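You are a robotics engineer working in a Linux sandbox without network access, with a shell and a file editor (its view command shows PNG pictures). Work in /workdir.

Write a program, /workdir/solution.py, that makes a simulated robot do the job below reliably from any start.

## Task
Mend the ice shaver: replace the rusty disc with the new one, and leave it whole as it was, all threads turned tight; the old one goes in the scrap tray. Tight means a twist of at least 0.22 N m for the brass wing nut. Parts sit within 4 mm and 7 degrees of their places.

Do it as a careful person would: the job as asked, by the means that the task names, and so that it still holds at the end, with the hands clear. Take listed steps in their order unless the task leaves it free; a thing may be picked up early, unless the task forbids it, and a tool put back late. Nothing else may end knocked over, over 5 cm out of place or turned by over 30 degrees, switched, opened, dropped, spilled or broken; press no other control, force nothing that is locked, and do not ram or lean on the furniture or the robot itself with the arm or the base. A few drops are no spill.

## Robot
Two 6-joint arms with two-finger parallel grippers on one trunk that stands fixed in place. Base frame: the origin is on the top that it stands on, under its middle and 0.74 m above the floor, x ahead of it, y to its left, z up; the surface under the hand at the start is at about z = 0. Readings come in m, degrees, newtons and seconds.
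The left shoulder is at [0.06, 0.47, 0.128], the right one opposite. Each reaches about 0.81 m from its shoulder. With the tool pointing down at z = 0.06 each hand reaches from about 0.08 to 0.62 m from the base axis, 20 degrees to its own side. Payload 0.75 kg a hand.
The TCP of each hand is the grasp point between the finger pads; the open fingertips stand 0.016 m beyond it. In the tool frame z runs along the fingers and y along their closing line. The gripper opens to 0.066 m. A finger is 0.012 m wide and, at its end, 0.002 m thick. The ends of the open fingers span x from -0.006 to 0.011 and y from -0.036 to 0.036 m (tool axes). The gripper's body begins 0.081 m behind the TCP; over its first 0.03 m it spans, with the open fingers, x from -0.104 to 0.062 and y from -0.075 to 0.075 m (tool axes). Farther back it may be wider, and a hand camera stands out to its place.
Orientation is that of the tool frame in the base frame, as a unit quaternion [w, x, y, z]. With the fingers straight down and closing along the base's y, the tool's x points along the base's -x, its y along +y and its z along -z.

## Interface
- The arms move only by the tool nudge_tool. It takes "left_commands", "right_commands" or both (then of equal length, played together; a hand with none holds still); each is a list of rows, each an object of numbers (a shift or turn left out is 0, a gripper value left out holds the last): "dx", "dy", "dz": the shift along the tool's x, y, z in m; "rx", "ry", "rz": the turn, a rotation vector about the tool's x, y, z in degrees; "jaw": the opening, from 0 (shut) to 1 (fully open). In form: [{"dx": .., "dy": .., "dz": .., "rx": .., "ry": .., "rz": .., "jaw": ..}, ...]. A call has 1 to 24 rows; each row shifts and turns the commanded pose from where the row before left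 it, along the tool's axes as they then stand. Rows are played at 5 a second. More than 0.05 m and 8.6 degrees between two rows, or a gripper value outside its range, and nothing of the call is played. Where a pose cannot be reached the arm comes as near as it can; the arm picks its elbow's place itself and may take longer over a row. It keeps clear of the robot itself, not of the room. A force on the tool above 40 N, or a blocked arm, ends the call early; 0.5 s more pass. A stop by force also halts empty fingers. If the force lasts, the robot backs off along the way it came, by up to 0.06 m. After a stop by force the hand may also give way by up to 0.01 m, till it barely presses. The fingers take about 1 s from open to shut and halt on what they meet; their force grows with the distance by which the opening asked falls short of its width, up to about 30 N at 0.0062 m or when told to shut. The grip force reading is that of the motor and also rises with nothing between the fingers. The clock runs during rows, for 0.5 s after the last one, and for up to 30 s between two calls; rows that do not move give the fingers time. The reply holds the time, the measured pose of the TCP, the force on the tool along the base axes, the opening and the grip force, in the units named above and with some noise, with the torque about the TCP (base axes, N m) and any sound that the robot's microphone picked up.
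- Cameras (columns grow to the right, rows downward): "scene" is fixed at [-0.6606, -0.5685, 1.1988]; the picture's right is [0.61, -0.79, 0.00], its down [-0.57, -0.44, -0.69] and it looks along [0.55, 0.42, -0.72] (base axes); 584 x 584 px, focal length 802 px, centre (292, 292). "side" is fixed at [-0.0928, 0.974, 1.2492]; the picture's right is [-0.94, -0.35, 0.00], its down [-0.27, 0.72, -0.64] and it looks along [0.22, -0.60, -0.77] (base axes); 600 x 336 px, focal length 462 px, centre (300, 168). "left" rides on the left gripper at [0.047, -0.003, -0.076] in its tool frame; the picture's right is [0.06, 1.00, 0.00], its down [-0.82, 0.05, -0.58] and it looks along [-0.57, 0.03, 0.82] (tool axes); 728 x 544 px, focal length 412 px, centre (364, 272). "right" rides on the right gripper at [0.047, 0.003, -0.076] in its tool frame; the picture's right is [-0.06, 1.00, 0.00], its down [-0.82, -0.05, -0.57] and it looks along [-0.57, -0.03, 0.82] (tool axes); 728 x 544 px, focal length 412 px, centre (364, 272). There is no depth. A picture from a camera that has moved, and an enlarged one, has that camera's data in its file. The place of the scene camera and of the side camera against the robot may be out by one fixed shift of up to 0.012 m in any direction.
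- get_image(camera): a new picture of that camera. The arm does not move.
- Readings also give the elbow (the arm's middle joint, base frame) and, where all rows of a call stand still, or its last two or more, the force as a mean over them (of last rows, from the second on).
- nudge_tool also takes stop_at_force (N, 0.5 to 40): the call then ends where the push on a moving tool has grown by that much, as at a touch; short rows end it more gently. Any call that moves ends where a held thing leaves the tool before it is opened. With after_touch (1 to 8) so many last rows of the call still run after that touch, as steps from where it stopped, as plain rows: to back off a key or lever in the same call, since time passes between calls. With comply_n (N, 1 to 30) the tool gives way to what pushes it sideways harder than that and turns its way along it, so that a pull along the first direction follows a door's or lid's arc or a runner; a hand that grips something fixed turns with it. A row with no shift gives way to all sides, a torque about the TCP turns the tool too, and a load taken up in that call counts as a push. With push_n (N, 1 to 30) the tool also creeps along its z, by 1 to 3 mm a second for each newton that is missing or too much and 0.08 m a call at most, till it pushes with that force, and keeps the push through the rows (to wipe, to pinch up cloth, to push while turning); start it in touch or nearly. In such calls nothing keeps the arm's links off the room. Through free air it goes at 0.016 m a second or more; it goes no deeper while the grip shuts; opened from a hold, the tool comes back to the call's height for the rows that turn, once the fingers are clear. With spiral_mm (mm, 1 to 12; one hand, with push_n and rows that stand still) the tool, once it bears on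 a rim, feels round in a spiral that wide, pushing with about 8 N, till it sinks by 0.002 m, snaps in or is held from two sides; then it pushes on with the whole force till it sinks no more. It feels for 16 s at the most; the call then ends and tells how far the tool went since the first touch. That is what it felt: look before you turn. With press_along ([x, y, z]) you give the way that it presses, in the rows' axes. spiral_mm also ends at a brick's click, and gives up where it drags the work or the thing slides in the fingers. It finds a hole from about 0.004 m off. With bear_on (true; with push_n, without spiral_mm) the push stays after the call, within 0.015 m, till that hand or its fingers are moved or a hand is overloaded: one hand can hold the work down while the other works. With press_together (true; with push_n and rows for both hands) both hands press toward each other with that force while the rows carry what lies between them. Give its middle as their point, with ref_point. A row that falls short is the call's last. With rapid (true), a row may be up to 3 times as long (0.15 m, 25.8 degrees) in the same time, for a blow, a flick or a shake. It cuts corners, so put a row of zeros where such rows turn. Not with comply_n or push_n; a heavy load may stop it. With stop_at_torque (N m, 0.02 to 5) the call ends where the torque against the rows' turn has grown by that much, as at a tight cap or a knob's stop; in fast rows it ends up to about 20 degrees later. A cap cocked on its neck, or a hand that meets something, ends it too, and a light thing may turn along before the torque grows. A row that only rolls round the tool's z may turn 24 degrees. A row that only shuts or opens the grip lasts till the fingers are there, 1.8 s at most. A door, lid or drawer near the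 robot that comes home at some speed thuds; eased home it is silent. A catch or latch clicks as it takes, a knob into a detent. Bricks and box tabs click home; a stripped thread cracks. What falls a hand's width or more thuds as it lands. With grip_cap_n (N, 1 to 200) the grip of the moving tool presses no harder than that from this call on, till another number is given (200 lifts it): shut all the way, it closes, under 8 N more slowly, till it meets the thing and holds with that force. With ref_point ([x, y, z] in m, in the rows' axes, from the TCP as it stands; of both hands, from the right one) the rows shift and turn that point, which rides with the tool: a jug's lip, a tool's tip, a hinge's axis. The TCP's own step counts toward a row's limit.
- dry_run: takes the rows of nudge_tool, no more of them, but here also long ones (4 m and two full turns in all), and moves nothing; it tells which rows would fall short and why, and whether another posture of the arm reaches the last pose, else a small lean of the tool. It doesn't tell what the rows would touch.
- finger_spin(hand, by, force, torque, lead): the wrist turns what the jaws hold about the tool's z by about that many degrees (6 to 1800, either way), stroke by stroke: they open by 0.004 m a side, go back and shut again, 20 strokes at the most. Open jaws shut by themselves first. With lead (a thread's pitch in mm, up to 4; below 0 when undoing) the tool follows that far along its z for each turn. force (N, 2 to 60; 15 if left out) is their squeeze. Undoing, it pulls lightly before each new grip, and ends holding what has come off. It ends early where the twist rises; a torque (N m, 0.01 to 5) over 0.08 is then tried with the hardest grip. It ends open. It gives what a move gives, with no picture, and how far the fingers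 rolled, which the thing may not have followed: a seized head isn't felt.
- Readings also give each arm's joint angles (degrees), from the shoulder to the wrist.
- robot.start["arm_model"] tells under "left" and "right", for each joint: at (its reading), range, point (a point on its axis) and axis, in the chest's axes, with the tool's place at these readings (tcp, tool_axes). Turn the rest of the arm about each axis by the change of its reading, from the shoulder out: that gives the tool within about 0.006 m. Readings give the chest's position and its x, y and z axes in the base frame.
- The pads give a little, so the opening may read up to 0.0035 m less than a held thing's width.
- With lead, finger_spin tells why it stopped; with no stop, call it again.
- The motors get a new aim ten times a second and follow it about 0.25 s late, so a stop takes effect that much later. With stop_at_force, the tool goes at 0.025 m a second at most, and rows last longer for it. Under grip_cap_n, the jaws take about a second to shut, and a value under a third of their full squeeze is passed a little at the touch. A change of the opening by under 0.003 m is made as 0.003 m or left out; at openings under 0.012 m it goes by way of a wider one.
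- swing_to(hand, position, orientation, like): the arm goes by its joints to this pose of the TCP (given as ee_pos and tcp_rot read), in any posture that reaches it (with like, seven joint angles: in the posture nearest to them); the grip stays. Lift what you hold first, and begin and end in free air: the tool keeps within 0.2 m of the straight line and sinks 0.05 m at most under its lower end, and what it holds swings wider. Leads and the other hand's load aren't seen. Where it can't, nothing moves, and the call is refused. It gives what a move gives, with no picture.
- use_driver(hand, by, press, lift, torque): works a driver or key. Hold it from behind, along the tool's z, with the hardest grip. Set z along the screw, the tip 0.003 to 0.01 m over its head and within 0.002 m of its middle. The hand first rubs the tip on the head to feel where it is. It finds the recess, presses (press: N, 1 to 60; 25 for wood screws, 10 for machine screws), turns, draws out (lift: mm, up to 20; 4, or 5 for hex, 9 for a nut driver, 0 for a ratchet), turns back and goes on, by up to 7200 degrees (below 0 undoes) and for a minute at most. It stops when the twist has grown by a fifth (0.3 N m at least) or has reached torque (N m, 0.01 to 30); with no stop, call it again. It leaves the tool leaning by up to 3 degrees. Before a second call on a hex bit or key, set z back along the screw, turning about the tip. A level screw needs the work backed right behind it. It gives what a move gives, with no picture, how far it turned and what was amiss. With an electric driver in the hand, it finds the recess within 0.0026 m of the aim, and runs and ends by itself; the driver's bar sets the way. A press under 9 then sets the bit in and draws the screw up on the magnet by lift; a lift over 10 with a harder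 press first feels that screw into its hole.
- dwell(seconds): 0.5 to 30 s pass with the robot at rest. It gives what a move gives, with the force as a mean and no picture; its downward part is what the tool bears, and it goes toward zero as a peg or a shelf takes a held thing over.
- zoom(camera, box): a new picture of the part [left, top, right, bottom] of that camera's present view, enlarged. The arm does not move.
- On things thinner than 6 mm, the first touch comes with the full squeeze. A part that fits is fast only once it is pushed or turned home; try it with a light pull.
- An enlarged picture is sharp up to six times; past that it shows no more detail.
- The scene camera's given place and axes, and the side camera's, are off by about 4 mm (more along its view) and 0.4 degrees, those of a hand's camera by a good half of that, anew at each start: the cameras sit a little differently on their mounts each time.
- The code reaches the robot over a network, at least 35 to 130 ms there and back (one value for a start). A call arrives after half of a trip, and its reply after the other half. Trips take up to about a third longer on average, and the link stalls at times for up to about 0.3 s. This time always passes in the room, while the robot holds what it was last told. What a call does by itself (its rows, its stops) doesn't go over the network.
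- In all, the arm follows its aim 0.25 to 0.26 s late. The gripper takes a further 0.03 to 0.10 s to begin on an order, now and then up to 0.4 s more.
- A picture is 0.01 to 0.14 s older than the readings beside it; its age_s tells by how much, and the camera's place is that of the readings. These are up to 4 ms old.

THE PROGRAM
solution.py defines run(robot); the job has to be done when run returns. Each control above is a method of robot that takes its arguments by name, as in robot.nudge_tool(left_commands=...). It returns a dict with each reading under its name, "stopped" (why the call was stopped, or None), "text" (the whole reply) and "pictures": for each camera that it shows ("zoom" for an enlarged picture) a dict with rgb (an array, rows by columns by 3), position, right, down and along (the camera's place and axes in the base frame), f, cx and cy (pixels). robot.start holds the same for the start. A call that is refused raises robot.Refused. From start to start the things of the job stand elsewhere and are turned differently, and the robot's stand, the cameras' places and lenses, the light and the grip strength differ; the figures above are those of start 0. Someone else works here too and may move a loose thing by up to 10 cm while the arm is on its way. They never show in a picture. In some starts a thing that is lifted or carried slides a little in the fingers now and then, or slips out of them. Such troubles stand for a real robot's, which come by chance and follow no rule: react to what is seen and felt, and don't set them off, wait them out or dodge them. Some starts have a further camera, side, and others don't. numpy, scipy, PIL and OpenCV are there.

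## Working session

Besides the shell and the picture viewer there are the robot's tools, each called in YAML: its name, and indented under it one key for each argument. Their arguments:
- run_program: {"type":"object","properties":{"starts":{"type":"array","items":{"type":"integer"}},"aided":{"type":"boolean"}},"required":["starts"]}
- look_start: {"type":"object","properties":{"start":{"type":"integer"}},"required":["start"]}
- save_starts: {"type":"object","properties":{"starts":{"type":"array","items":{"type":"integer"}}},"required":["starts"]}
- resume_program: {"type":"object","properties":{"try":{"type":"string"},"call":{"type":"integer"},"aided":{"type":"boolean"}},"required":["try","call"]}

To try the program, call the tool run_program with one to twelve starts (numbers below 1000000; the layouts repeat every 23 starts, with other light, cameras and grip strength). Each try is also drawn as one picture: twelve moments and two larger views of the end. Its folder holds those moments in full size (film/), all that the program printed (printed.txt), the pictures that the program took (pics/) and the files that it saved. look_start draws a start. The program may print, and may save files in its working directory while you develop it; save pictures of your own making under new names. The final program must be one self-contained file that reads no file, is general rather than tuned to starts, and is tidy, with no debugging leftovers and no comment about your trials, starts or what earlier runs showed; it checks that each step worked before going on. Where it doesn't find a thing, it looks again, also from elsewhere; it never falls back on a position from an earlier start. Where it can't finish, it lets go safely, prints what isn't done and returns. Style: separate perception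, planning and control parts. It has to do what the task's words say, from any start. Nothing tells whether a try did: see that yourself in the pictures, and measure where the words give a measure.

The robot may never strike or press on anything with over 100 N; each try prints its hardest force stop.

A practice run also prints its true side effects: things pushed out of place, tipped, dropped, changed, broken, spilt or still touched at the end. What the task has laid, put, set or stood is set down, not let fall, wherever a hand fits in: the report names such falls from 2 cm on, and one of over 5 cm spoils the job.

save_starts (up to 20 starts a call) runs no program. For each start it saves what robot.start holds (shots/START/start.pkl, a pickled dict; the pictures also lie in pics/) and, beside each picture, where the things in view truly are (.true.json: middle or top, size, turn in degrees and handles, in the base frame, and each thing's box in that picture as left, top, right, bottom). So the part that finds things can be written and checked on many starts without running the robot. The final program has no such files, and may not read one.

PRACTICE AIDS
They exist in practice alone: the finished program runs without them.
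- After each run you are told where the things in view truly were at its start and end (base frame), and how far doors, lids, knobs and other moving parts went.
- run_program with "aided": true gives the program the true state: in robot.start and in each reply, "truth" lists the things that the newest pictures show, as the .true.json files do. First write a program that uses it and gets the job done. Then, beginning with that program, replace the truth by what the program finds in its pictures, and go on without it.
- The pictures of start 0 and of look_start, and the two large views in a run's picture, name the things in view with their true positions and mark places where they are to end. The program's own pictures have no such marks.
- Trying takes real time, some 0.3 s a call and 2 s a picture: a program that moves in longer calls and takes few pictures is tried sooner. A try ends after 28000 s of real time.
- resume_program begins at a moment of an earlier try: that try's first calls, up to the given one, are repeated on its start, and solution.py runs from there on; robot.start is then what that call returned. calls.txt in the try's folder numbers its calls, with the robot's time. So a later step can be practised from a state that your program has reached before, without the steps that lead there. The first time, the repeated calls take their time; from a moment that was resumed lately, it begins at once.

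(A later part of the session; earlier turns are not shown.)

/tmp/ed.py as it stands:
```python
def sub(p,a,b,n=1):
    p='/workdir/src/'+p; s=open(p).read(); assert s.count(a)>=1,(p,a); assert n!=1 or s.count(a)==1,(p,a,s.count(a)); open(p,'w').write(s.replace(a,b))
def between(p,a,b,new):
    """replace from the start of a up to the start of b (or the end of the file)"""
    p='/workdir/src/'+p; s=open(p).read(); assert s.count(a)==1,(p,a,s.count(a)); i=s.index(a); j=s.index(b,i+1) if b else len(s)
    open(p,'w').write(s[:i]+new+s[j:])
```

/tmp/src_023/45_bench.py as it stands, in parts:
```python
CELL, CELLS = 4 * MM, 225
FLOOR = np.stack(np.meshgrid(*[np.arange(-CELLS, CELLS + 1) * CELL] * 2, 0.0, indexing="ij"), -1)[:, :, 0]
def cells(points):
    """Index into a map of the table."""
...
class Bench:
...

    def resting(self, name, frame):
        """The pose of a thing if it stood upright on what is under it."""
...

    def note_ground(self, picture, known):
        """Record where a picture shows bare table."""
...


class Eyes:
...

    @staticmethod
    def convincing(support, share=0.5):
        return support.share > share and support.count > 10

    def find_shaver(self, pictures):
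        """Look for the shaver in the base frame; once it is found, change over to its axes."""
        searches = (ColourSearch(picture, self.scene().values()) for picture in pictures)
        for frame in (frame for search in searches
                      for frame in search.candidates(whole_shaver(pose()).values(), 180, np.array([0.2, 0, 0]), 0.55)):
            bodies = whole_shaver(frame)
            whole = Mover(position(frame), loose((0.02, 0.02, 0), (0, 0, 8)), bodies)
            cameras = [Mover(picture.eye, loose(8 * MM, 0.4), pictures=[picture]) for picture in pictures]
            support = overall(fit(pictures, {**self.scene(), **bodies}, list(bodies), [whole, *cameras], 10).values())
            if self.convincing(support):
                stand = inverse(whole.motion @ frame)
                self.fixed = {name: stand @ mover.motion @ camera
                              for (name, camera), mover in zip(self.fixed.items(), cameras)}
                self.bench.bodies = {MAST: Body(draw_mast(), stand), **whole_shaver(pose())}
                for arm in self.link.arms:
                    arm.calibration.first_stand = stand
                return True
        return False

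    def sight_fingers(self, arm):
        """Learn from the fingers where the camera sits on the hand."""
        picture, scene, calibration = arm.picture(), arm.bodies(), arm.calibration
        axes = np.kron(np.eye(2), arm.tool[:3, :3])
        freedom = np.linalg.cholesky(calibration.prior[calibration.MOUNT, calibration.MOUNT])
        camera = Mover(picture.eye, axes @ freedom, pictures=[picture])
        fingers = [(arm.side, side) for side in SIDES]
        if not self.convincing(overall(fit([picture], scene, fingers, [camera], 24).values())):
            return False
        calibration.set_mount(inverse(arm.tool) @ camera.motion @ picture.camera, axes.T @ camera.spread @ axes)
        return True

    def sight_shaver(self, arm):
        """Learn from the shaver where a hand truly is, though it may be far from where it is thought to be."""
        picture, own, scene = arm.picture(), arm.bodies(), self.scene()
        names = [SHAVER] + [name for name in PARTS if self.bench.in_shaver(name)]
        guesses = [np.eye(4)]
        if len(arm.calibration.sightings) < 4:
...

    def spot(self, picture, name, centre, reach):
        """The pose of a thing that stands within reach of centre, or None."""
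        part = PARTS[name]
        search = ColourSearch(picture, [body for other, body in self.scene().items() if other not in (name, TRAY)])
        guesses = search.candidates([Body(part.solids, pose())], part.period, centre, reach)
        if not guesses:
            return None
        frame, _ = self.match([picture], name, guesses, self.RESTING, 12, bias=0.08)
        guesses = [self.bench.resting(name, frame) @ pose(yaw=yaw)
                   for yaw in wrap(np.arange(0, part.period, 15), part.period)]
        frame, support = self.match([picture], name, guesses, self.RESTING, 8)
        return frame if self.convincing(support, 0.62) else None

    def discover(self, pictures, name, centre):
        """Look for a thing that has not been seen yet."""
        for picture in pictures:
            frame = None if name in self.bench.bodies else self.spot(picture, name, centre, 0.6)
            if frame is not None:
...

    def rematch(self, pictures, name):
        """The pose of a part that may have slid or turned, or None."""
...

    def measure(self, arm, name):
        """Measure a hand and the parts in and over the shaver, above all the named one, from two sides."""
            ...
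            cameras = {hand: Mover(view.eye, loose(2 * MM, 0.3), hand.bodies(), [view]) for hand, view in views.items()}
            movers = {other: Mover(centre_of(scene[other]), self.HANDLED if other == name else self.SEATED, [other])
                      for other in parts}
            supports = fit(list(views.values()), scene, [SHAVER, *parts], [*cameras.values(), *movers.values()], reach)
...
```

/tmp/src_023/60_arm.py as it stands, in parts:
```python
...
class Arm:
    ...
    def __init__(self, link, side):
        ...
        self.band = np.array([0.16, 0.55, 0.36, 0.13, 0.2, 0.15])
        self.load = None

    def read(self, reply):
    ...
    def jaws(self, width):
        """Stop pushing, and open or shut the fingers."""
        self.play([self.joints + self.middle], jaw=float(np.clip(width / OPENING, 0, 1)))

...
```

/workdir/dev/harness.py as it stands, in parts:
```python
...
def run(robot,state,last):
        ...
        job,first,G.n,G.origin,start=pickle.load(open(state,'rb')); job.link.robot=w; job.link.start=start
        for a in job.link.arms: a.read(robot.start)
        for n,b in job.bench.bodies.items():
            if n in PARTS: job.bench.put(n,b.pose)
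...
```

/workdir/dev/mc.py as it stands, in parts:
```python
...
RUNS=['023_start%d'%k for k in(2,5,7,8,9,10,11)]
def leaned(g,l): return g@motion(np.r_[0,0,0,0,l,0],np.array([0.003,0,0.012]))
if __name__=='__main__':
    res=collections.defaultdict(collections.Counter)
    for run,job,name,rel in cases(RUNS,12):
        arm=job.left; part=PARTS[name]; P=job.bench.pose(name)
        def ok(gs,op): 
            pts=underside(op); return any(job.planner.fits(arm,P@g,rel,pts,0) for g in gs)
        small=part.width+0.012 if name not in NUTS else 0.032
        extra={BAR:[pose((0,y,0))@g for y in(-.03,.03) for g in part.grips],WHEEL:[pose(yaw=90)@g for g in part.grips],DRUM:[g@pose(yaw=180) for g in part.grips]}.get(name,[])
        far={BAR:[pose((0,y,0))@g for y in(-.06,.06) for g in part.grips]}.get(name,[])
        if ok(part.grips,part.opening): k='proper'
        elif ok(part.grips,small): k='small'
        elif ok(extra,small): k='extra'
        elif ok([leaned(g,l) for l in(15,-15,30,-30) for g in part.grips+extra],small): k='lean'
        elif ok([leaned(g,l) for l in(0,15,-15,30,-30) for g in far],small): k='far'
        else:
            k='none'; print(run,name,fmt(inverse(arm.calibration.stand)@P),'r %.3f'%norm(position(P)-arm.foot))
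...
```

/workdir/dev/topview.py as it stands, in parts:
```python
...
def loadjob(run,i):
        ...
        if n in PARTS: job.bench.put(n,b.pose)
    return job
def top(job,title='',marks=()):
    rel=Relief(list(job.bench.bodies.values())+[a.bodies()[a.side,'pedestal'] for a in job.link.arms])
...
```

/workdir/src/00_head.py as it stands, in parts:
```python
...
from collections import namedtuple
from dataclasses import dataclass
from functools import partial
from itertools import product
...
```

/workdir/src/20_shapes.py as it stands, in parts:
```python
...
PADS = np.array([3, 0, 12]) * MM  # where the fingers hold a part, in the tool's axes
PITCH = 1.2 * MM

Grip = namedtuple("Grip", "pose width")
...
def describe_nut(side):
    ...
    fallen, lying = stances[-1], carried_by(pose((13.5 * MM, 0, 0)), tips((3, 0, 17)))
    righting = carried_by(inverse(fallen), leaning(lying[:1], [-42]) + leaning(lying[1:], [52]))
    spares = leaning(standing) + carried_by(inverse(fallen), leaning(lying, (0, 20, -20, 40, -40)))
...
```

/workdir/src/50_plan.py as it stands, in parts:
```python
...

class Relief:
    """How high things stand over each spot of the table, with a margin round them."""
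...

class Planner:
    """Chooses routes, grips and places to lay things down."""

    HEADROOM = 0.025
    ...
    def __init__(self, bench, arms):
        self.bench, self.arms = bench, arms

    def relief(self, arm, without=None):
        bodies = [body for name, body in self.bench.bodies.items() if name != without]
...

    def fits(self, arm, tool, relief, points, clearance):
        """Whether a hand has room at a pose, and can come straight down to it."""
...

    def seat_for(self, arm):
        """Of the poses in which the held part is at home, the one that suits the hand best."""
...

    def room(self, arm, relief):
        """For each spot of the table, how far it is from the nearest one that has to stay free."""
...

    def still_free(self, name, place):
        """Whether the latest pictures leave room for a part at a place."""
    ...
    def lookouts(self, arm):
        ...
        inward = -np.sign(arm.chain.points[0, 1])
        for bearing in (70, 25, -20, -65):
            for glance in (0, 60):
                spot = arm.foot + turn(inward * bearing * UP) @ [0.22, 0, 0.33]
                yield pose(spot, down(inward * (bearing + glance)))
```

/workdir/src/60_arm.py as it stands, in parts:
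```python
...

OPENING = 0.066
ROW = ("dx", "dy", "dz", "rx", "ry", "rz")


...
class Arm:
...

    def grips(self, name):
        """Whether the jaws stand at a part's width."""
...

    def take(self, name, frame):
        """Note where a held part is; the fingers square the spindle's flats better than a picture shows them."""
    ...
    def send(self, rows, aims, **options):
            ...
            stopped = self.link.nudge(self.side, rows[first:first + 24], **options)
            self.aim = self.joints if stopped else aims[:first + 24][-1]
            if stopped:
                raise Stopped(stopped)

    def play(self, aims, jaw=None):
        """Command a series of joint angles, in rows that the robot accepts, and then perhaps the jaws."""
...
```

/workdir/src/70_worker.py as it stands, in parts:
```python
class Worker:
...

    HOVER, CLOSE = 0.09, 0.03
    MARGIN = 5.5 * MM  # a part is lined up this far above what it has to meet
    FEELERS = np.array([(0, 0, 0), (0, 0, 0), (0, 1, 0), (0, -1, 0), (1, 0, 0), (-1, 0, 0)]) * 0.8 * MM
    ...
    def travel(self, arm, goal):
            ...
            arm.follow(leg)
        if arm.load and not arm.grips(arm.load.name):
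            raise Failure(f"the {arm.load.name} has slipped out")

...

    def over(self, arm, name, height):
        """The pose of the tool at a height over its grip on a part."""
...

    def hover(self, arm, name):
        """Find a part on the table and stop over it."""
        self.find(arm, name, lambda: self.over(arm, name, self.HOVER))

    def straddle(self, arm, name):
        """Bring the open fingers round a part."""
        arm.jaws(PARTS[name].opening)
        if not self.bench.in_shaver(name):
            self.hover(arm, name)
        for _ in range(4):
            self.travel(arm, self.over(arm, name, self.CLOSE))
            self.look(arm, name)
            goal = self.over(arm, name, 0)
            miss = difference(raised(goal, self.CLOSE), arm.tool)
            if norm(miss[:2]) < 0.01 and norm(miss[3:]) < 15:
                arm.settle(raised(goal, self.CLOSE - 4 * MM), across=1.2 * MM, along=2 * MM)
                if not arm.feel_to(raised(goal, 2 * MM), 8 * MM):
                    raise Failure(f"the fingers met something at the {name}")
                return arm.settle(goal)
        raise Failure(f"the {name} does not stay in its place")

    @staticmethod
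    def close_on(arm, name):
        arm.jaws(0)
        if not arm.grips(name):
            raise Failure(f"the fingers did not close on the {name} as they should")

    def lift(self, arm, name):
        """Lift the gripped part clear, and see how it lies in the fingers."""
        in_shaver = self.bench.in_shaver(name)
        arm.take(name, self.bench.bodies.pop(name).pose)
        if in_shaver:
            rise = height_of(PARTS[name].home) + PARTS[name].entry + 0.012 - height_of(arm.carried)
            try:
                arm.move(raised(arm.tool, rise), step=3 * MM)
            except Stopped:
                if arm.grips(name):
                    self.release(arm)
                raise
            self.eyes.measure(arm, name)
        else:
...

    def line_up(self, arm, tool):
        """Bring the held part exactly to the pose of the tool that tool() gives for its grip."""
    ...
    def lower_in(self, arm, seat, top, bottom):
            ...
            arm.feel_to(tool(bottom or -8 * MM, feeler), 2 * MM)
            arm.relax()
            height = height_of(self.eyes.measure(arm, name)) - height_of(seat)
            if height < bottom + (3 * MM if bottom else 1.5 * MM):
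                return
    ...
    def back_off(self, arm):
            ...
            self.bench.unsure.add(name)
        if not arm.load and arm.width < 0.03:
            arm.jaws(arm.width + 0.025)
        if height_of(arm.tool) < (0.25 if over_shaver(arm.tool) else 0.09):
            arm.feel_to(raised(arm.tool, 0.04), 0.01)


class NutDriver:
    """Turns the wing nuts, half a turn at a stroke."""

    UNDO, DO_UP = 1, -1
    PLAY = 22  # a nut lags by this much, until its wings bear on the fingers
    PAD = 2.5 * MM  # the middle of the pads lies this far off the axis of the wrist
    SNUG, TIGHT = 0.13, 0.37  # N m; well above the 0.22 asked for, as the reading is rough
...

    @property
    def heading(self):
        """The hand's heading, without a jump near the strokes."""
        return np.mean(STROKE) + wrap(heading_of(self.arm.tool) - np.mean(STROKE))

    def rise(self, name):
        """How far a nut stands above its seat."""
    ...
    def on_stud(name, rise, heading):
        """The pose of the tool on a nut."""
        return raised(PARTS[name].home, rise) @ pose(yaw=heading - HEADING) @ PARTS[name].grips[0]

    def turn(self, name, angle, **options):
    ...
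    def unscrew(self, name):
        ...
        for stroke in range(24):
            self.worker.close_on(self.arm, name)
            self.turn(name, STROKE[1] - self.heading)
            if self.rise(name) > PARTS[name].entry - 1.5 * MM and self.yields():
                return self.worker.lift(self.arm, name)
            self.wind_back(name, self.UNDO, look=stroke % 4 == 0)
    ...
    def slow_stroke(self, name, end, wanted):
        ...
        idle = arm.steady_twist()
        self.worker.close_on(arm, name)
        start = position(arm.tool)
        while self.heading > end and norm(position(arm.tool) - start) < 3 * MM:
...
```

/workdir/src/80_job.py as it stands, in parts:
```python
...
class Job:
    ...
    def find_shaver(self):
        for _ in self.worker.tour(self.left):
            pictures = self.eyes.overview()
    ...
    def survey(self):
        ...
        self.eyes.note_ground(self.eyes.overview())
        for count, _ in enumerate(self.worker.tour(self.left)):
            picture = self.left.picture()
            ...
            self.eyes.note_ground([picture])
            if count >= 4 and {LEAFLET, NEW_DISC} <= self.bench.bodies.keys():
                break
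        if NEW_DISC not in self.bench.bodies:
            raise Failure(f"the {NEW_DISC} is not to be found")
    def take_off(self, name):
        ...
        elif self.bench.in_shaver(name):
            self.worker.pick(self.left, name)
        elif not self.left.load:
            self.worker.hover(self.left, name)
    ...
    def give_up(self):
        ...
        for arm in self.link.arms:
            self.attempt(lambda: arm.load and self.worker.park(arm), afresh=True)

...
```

```bash
cd /workdir && python3 - <<'E'
import sys; sys.path.insert(0,'/tmp')
from ed import *
sub('20_shapes.py',"leaning(lying[:1], [-42]) + leaning(lying[1:], [52])","leaning(lying[:1], [42]) + leaning(lying[1:], [-52])")
# ---- bench / eyes
p='45_bench.py'
between(p,"    def resting(self","    def note_ground(self, picture, known)",'''    def resting(self, name, frame, rest=None):
        """The pose of a thing at rest on what is under it: in the given way, or else in the nearest."""
        if rest is None:
            rest = max(PARTS[name].rests, key=lambda option: option[2, :3] @ frame[2, :3])
        height = TRAY_FLOOR if name != TRAY and self.in_tray(frame) else 0.0
        return pose([*frame[:2, 3], height], yaw=yaw_of(frame @ inverse(rest))) @ rest

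''')
between(p,"    def spot(self","    def discover(",'''    def spot(self, picture, name, centre, reach):
        """The pose of a thing that rests within reach of centre, or None."""
        part, found = PARTS[name], []
        search = ColourSearch(picture, [body for other, body in self.scene().items() if other not in (name, TRAY)])
        for rest, period in zip(part.rests, (part.period, 360)):
            guesses = search.candidates([Body(part.solids, pose())], period, centre, reach, rest)
            if guesses:
                frame, _ = self.match([picture], name, guesses, self.RESTING, 12, bias=0.08)
                frame = self.bench.resting(name, frame, rest)
                middle = centre_of(Body(part.solids, frame)) if period > part.period else position(frame)
                guesses = [motion(np.r_[0, 0, 0, 0, 0, yaw], middle) @ frame
                           for yaw in wrap(np.arange(0, period, 15), period)]
                found.append(self.match([picture], name, guesses, self.RESTING, 8))
        found = [(frame, support) for frame, support in found if self.convincing(support, 0.62)]
        return max(found, key=lambda option: option[1].share)[0] if found else None

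''')
between(p,"    def rematch(self","    def measure(",'''    def play(self, name, scale=1):
        """How far a handled part may be from where it is thought to be; fingers let it slide, but keep it centred."""
        for arm in self.link.arms:
            if arm.load and arm.load.name == name:
                freedom = loose(np.array([2 * scale, 0.6, 2 * scale]) * MM, (1, 2 * scale, 6 * scale))
                return np.kron(np.eye(2), arm.tool[:3, :3]) @ freedom
        return scale * self.HANDLED

    def rematch(self, pictures, name):
        """The pose of a part that may have slid or turned, or None."""
        guesses = [self.scene()[name].pose @ pose(yaw=yaw) for yaw in (0, -22, 22)]
        frame, _ = self.match(pictures, name, guesses, self.play(name, 3), 32)
        frame, support = self.match(pictures, name, [frame], self.play(name), 6)
        return frame if self.convincing(support, 0.58) else None

    def check_load(self, arm):
        """Measure how a part lies in the fingers; False if the picture does not tell."""
        picture, name = arm.picture(), arm.load.name
        frame, support = self.match([picture], name, [arm.carried], self.play(name), 12)
        if not self.convincing(support, 0.7):
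            frame = self.rematch([picture], name)
        if frame is not None:
            arm.take(name, frame)
            self.note_ground([picture])
        return frame is not None

''')
sub(p,'''            movers = {other: Mover(centre_of(scene[other]), self.HANDLED if other == name else self.SEATED, [other])
                      for other in parts}''','''            movers = {other: Mover(centre_of(scene[other]), self.play(name) if other == name else self.SEATED, [other])
                      for other in parts}''')

# ---- planner
p='50_plan.py'
sub(p,'''class Planner:
    """Chooses routes, grips and places to lay things down."""
''','''SLACK = 0.016  # the fingers open this much wider than a part
CLOSE = 0.03  # the last look at a part is from this height over the grip


def hovering(tool):
    """The pose from which a hand first looks at what it is going to grip."""
    return raised(tool, CLOSE) @ pose(-0.06 * UP)


class Planner:
    """Chooses routes, views, grips and places to lay things down."""
''')
sub(p,"        self.bench, self.arms = bench, arms\n","        self.bench, self.arms = bench, arms\n        self.shunned = []  # places where a part could not be laid down\n")
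between(p,"    def fits(self","    def seat_for(",'''    @staticmethod
    def fits(arm, tools, relief, points, clearance):
        """Whether a hand can get to each of some poses, and has room there."""
        if any(relief.gap(apply(tool, points), floor=-clearance) < clearance for tool in tools):
            return False
        for tool in tools:
            joints = arm.posture_for(tool)
            reached, pivots, _ = arm.links(joints)
            if norm(WEIGHTS * difference(tool, reached)) > 1.5 or abs(joints[5]) > 166:
                return False
            limbs = np.vstack([np.linspace(pivots[2], pivots[4], 30), apply(tool, -0.15 * UP)])
            if relief.gap(limbs, floor=0) < 0.05:
                return False
        return True

    def first_grip(self, arm, frame, some, relief, clearance):
        """The first of some grips for which a hand has room at a part in a pose, or None."""
        for grip in some:
            tool = frame @ grip.pose
            if self.fits(arm, (tool, hovering(tool)), relief, empty_underside(grip.width + SLACK), clearance):
                return grip
        return None

    def grip_for(self, arm, name):
        """The best grip on a part where it is."""
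        part, frame = PARTS[name], self.bench.pose(name)
        if self.bench.in_shaver(name):
            best = np.mean(STROKE) if name in NUTS else HEADING
            return min(part.grips, key=lambda grip: abs(wrap(heading_of(frame @ grip.pose) - best)))
        relief, frame = self.relief(arm, without=name), self.bench.resting(name, frame)
        for some, clearance in product(([*part.grips, *part.righting], part.spares), (8 * MM, 0)):
            grip = self.first_grip(arm, frame, some, relief, clearance)
            if grip:
                return grip
        raise NoWay(f"no room to grip the {name}")

    def view_of(self, arm, name):
        """A pose from which a hand's camera shows a part on the table: over its grip, if there is one."""
        with suppress(NoWay):
            return hovering(self.bench.pose(name) @ self.grip_for(arm, name).pose)
        middle, relief = centre_of(self.bench.bodies[name]), self.relief(arm)
        others = [body for other, body in self.bench.bodies.items() if other != name]
        for height, heading in product((0.1, 0.2), range(-180, 180, 30)):
            tool = pose(middle, down(heading)) @ pose((0.7 * height, 0, -height))
            eye = position(tool @ arm.calibration.mount)
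            in_sight = cast(others, eye, unit(middle - eye)[None]).distance[0] > norm(middle - eye)
            if in_sight and self.fits(arm, [tool], relief, empty_underside(OPENING), 0.02):
                return tool
        raise NoWay(f"no way to look at the {name}")

''')
between(p,"    def room(self","    def still_free(",'''    def room(self, name, relief):
        """For each spot of the table, how far it is from the nearest one that has to stay free."""
        free = self.bench.bare & (relief.heights < 0)
        berth = 0.045 * (corners_of([Body(PARTS[name].solids, pose())])[:, 2].max() > 0.06)
        taken = [(place, 0.03) for place in self.shunned]
        if name in STACK:
            taken.append((self.arms[1].foot, self.REACH + (0.04 if name in NUTS else 0.09)))
        if name != NEW_DISC and NEW_DISC in self.bench.bodies:
            taken.append((position(self.bench.pose(NEW_DISC)), 0.06 + berth))
        for centre, radius in taken:
            free &= np.linalg.norm(FLOOR - centre, axis=2) > radius
        return distance_map(free)

    def effort(self, arm, hands, spots, relief):
        """What speaks against each spot: a long way, a stretched or cramped arm, and tall things near a low part."""
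        stretch = np.max([np.linalg.norm(spots - hand.foot, axis=1) for hand in hands], axis=0)
        effort = np.linalg.norm(spots[:, :2] - arm.carried[:2, 3], axis=1)
        effort += 4 * np.maximum(0, stretch - 0.42) + 4 * np.maximum(0, 0.23 - stretch)
        if arm.load.name in (BAR, *NUTS):
            effort += 3 * np.maximum(0, 0.13 - distance_map(relief.heights < 0.06)[cells(spots)])
        return np.where(stretch < self.REACH, effort, np.inf)

    def places(self, arm, taker, relief, stance):
        """The free places for the held part in a stance, the best first."""
        room, under = self.room(arm.load.name, relief), footprint(arm.load.name)
        spots = grid(arm.foot, self.REACH, 3 * CELL)
        spots = spots[room[cells(spots)] > 0.015]
        effort, options = self.effort(arm, (arm, taker), spots, relief), []
        for angle in range(-180, 180, 30):
            turned = pose(yaw=HEADING + angle - heading_of(stance @ inverse(arm.load.pose)))
            margin = room[cells(spots[:, None] + apply(turned, under))].min(1)
            costs = effort + 8 * np.maximum(0, 0.02 - margin) + 0.0004 * abs(angle)
            keep = (margin > 0) & np.isfinite(costs)
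            options += [(cost, spot, turned) for cost, spot in zip(costs[keep], spots[keep])]
        return (shifted(turned, spot) @ stance for _, spot, turned in sorted(options, key=lambda option: option[0]))

    def parking(self, arm, taker):
        """A pose on the table for the held part, from where the taker can pick it up, or None."""
        part, grip = PARTS[arm.load.name], inverse(arm.load.pose)
        relief, points = self.relief(arm), empty_underside(round(arm.width, 3) + SLACK)
        for stance in part.stances:
            if apply(stance @ grip, points[points[:, 2] < -0.04])[:, 2].min() < 0:
                continue
            for place in self.places(arm, taker, relief, stance):
                tool, rest = raised(place, CLOSE / 3) @ grip, self.bench.resting(arm.load.name, place)
                if self.fits(arm, (tool, raised(tool, 0.04)), relief, points, 0.02) and self.first_grip(
                        taker, rest, [*part.grips, *part.righting], relief, 0.012):
                    return place
        return None

''')
sub(p,'''class Relief:''','''@cache
def empty_underside(width):
    return underside(width)


def distance_map(free):
    """For each spot of the table, how far the nearest one is that is not free."""
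    return cv2.distanceTransform(np.uint8(free), cv2.DIST_L2, 5) * CELL


class Relief:''')
sub(p,'''        for bearing in (70, 25, -20, -65):
            for glance in (0, 60):
                spot = arm.foot + turn(inward * bearing * UP) @ [0.22, 0, 0.33]
                yield pose(spot, down(inward * (bearing + glance)))''','''        for bearing, glance in product((70, 25, -20, -65, -110), (0, 60)):
            spot = arm.foot + turn(inward * bearing * UP) @ [0.22, 0, 0.33]
            yield pose(spot, down(inward * (bearing + glance)))''')
sub('00_head.py',"from dataclasses import dataclass\nfrom functools import partial","from contextlib import suppress\nfrom dataclasses import dataclass\nfrom functools import cache, partial")
sub('60_arm.py',"OPENING = 0.066\n","")
sub('20_shapes.py',"PITCH = 1.2 * MM\n","OPENING = 0.066\nPITCH = 1.2 * MM\n")

# ---- arm
p='60_arm.py'
between(p,"    def grips(self, name)","    def take(",'''    @property
    def empty(self):
        """Whether the jaws have shut on nothing."""
        return self.width < 0.8 * MM

''')
sub(p,'''            self.aim = self.joints if stopped else aims[:first + 24][-1]
            if stopped:
                raise Stopped(stopped)''','''            if stopped:
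                self.aim, self.middle = self.joints, np.zeros(6)
                raise Stopped(stopped)
            self.aim = aims[:first + 24][-1]''')

# ---- worker
p='70_worker.py'
sub(p,"    HOVER, CLOSE = 0.09, 0.03\n","")
sub(p,"        if arm.load and not arm.grips(arm.load.name):\n            raise","        if arm.load and arm.empty:\n            raise")
between(p,"    def over(self","    def line_up(",'''    def hover(self, arm, name):
        """Find a part on the table and stop over it."""
        self.find(arm, name, partial(self.planner.view_of, arm, name))

    def straddle(self, arm, name):
        """Bring the open fingers round a part; returns the grip."""
        if not self.bench.in_shaver(name):
            self.hover(arm, name)
        grip = self.planner.grip_for(arm, name)
        for _ in range(4):
            arm.jaws(grip.width + SLACK)
            self.travel(arm, raised(self.bench.pose(name) @ grip.pose, CLOSE))
            self.look(arm, name)
            grip = self.planner.grip_for(arm, name)
            goal = self.bench.pose(name) @ grip.pose
            miss = difference(raised(goal, CLOSE), arm.tool)
            if norm(miss[:2]) < 0.01 and norm(miss[3:]) < 12:
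                arm.settle(raised(goal, CLOSE - 4 * MM), across=1.2 * MM, along=2 * MM)
                if not arm.feel_to(raised(goal, 2 * MM), 8 * MM):
                    raise Failure(f"the fingers met something at the {name}")
                arm.settle(goal)
                return grip
        raise Failure(f"the {name} does not stay in its place")

    @staticmethod
    def close_on(arm, name, grip):
        arm.jaws(0)
        if arm.empty or abs(arm.width - grip.width) > 4 * MM:
            raise Failure(f"the fingers did not close on the {name} as they should")

    def lift(self, arm, name):
        """Lift the gripped part clear, and see how it lies in the fingers."""
        in_shaver = self.bench.in_shaver(name)
        arm.take(name, self.bench.bodies.pop(name).pose)
        if in_shaver:
            rise = height_of(PARTS[name].home) + PARTS[name].entry + 0.012 - height_of(arm.carried)
            try:
                arm.move(raised(arm.tool, rise), step=3 * MM)
            except Stopped:
                if not arm.empty:
                    self.release(arm)
                raise
            self.eyes.measure(arm, name)
        else:
            arm.move(raised(arm.tool, 0.05), step=0.012)
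            if not self.eyes.check_load(arm):
                raise Failure(f"the {name} is not seen in the fingers")

    def pick(self, arm, name):
        """Get a new grip on a part, wherever it is; returns that grip."""
        if arm.load:
            self.park(arm)
        grip = self.straddle(arm, name)
        self.close_on(arm, name, grip)
        self.lift(arm, name)
        return grip

    def fetch(self, arm, name):
        """Get a grip with which a part can be fitted; stand it up or lay it elsewhere first if need be."""
        for _ in range(4):
            grip = self.pick(arm, name)
            if any(grip is proper for proper in PARTS[name].grips):
                return
        raise Failure(f"no proper grip on the {name}")

    def release(self, arm):
        """Let go of a part that has come to rest, and draw the hand up."""
        self.bench.put(arm.load.name, arm.carried)
        arm.load = None
        arm.jaws(arm.width + SLACK)
        arm.move(raised(arm.tool, 0.045), step=0.009)

    def lay_down(self, arm, place, doubt=0.0):
        """Lower the held part, which may hang lower than is thought by doubt, till it touches down; let go."""
        name = arm.load.name

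        def tool(height):
            return raised(place, height) @ inverse(arm.load.pose)

        arm.move(tool(0.012 + doubt), step=0.012)
        arm.settle(tool(0.008 + doubt), across=2 * MM, along=2 * MM)
        touched = not arm.feel_to(tool(-0.016), 2.5 * MM)
        if not touched or height_of(arm.carried) > height_of(place) + 5 * MM + doubt:
            raise Failure(f"the {name} did not touch down where it should")
        self.release(arm)
        if not self.eyes.locate(arm, name):
            self.hover(arm, name)

    def park(self, arm, taker=None):
        """Lay the held part on a free spot of the table, within reach of the hand that will take it next."""
        for _ in self.tour(arm):
            doubt = 0.0 if self.eyes.check_load(arm) else 0.05
            place = self.planner.parking(arm, taker or arm)
            if place is not None:
                self.planner.shunned.append(position(place))
                self.travel(arm, raised(place, 0.05 + doubt) @ inverse(arm.load.pose))
                doubt = 0.0 if self.eyes.check_load(arm) else 0.04
                if self.planner.still_free(arm.load.name, place):
                    self.lay_down(arm, place, doubt)
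                    self.planner.shunned.pop()
                    return
        raise Failure(f"no room on the table for the {arm.load.name}")

''')
sub(p,'''        arm.relax()
        if arm.load and not arm.grips(arm.load.name):
            name, frame''','''        arm.relax()
        if arm.load and arm.empty:
            name, frame''')
sub(p,'''        if not arm.load and arm.width < 0.03:
            arm.jaws(arm.width + 0.025)''','''        if not arm.load and arm.width < 0.045:
            arm.jaws(arm.width + SLACK)''')
sub(p,'''            arm.feel_to(raised(arm.tool, 0.04), 0.01)
''','''            arm.feel_to(raised(arm.tool, 0.04), 0.01)

    def let_go(self, arm):
        """As a last resort, lower the held part onto whatever is under it."""
        arm.feel_to(raised(arm.tool, -height_of(arm.tool)), 3 * MM)
        self.release(arm)
''')
sub(p,"    PAD = 2.5 * MM","    SPREAD = 0.053  # the fingers open this far to pass the wings\n    PAD = 2.5 * MM")
sub(p,"@ PARTS[name].grips[0]\n","@ PARTS[name].grips[0].pose\n\n    def close_on(self, name):\n        self.worker.close_on(self.arm, name, PARTS[name].grips[0])\n")
sub(p,"        arm.jaws(PARTS[name].opening)\n        arm.roll(start","        arm.jaws(self.SPREAD)\n        arm.roll(start")
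sub(p,'''            self.worker.close_on(self.arm, name)
            self.turn(name, STROKE[1] - self.heading)
            if self.rise(name) > PARTS[name].entry - 1.5 * MM and self.yields():
''','''            self.close_on(name)
            self.turn(name, STROKE[1] - self.heading)
            held = inverse(self.arm.tool) @ self.bench.pose(name)
            if self.rise(name) > PARTS[name].entry - 1.5 * MM and self.yields():
                self.bench.put(name, self.arm.tool @ held)
''')
sub(p,"        self.worker.close_on(self.arm, name)\n        try:","        self.close_on(name)\n        try:")
sub(p,"        self.worker.close_on(arm, name)\n        start","        self.close_on(name)\n        start")

p='80_job.py'
sub(p,'''        for count, _ in enumerate(self.worker.tour(self.left)):''','''        for _ in self.worker.tour(self.left):''')
sub(p,'''            if count >= 4 and {LEAFLET, NEW_DISC} <= self.bench.bodies.keys():
                break
''','')
sub(p,"        self.worker.pick(self.left, name)\n        self.worker.insert","        self.worker.fetch(self.left, name)\n        self.worker.insert")
sub(p,"            self.worker.pick(self.left, name)\n            self.driver.start_thread","            self.worker.fetch(self.left, name)\n            self.driver.start_thread")
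sub(p,'''            self.attempt(lambda: arm.load and self.worker.park(arm), afresh=True)''','''            for way in self.worker.park, self.worker.let_go:
                self.attempt(lambda: arm.load and way(arm), afresh=True)''')
E
python3 build.py dev && python3 dev/lint.py | head -20
```

```text
2243 lines
long lines: [269, 359, 388, 395, 853, 901, 1090, 1563]
```

```bash
cd /workdir && python3 - <<'E'
import sys; sys.path.insert(0,'/tmp')
from ed import *
sub('60_arm.py',"        self.load = None\n","        self.load, self.shut = None, False\n")
sub('60_arm.py','''        self.play([self.joints + self.middle], jaw=''','''        self.shut = width == 0
        self.play([self.joints + self.middle], jaw=''')
sub('70_worker.py',"if not arm.load and arm.width < 0.045:","if arm.shut and not arm.load:")
sub('50_plan.py','''                tool, rest = raised(place, CLOSE / 3) @ grip, self.bench.resting(arm.load.name, place)
                if self.fits(arm, (tool, raised(tool, 0.04)), relief, points, 0.02) and self.first_grip(
                        taker, rest, [*part.grips, *part.righting], relief, 0.012):
                    return place''','''                tools = [raised(place, height) @ grip for height in (5 * MM, 0.05)]
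                rest = self.bench.resting(arm.load.name, place)
                if self.fits(arm, tools, relief, points, 0.02) and self.first_grip(
                        taker, rest, [*part.grips, *part.righting], relief, 0.012):
                    return place''')
p='/workdir/dev/topview.py'; s=open(p).read()
s=s.replace("    return job\ndef top","    job.planner.__dict__.setdefault('shunned',[])\n    return job\ndef top"); open(p,'w').write(s)
p='/workdir/dev/harness.py'; s=open(p).read()
s=s.replace("        for a in job.link.arms: a.read(robot.start)\n","        for a in job.link.arms: a.read(robot.start); a.__dict__.setdefault('shut',False)\n        job.planner.__dict__.setdefault('shunned',[])\n"); open(p,'w').write(s)
p='/workdir/dev/mc.py'; s=open(p).read()
s=s[:s.index("def leaned")]+'''if __name__=='__main__':
    res=collections.defaultdict(collections.Counter); tmax=0
    for run,job,name,rel in cases(sys.argv[1:] or RUNS,12):
        arm=job.left; part=PARTS[name]; P=job.bench.pose(name); t=time.time()
        try:
            g=job.planner.grip_for(arm,name)
            k='proper' if any(g is x for x in part.grips) else 'lean%.0f w%.0f'%(180-tilt_of(g.pose),g.width*1000)
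            try: job.planner.route(arm,hovering(P@g.pose))
            except NoWay: k='noroute'; print('noroute',run,name,fmt(inverse(arm.calibration.stand)@P),'r %.3f'%norm(position(P)-arm.foot))
        except NoWay:
            k='none'; print(run,name,fmt(P),'r %.3f'%norm(position(P)-arm.foot))
        tmax=max(tmax,time.time()-t); res[name][k]+=1
    for n,c in res.items(): print(n,dict(c))
    print(tmax)
'''; open(p,'w').write(s)
E
python3 build.py dev && time python3 dev/mc.py
```

```text
2245 lines
0: 023_start7 ice drum (497.6 60.3 -1.3 y180.0 t0.1) r 0.605
0: 023_start7 ice drum (497.4 84.7 -1.3 y180.0 t0.1) r 0.593
0: 023_start7 left wing nut (-123.2 -3.3 -0.2 y-21.6 t0.2) r 0.384
0: 023_start7 left wing nut (-98.9 75.8 -0.2 y-21.6 t0.2) r 0.301
0: 023_start10 right wing nut (-101.7 -17.1 0.4 y-22.5 t0.1) r 0.389
0: new disc {'proper': 84}
0: ice drum {'proper': 74, 'none': 2, 'lean30 w2': 8}
0: press spindle {'proper': 72, 'lean15 w8': 1}
0: cross bar {'proper': 73, 'lean15 w28': 5, 'lean30 w28': 4, 'lean0 w28': 2}
0: left wing nut {'lean15 w15': 11, 'proper': 46, 'lean30 w15': 7, 'lean0 w15': 3, 'lean15 w40': 9, 'none': 2, 'lean30 w40': 3, 'lean0 w40': 3}
0: right wing nut {'proper': 50, 'lean15 w40': 7, 'lean0 w40': 6, 'lean30 w40': 4, 'lean0 w15': 12, 'lean15 w15': 4, 'none': 1}
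0: hand wheel {'lean0 w26': 6, 'proper': 76, 'lean15 w26': 2}
0: 7.063679456710815
real	2m10.111s
user	2m9.800s
sys	0m0.241s
```

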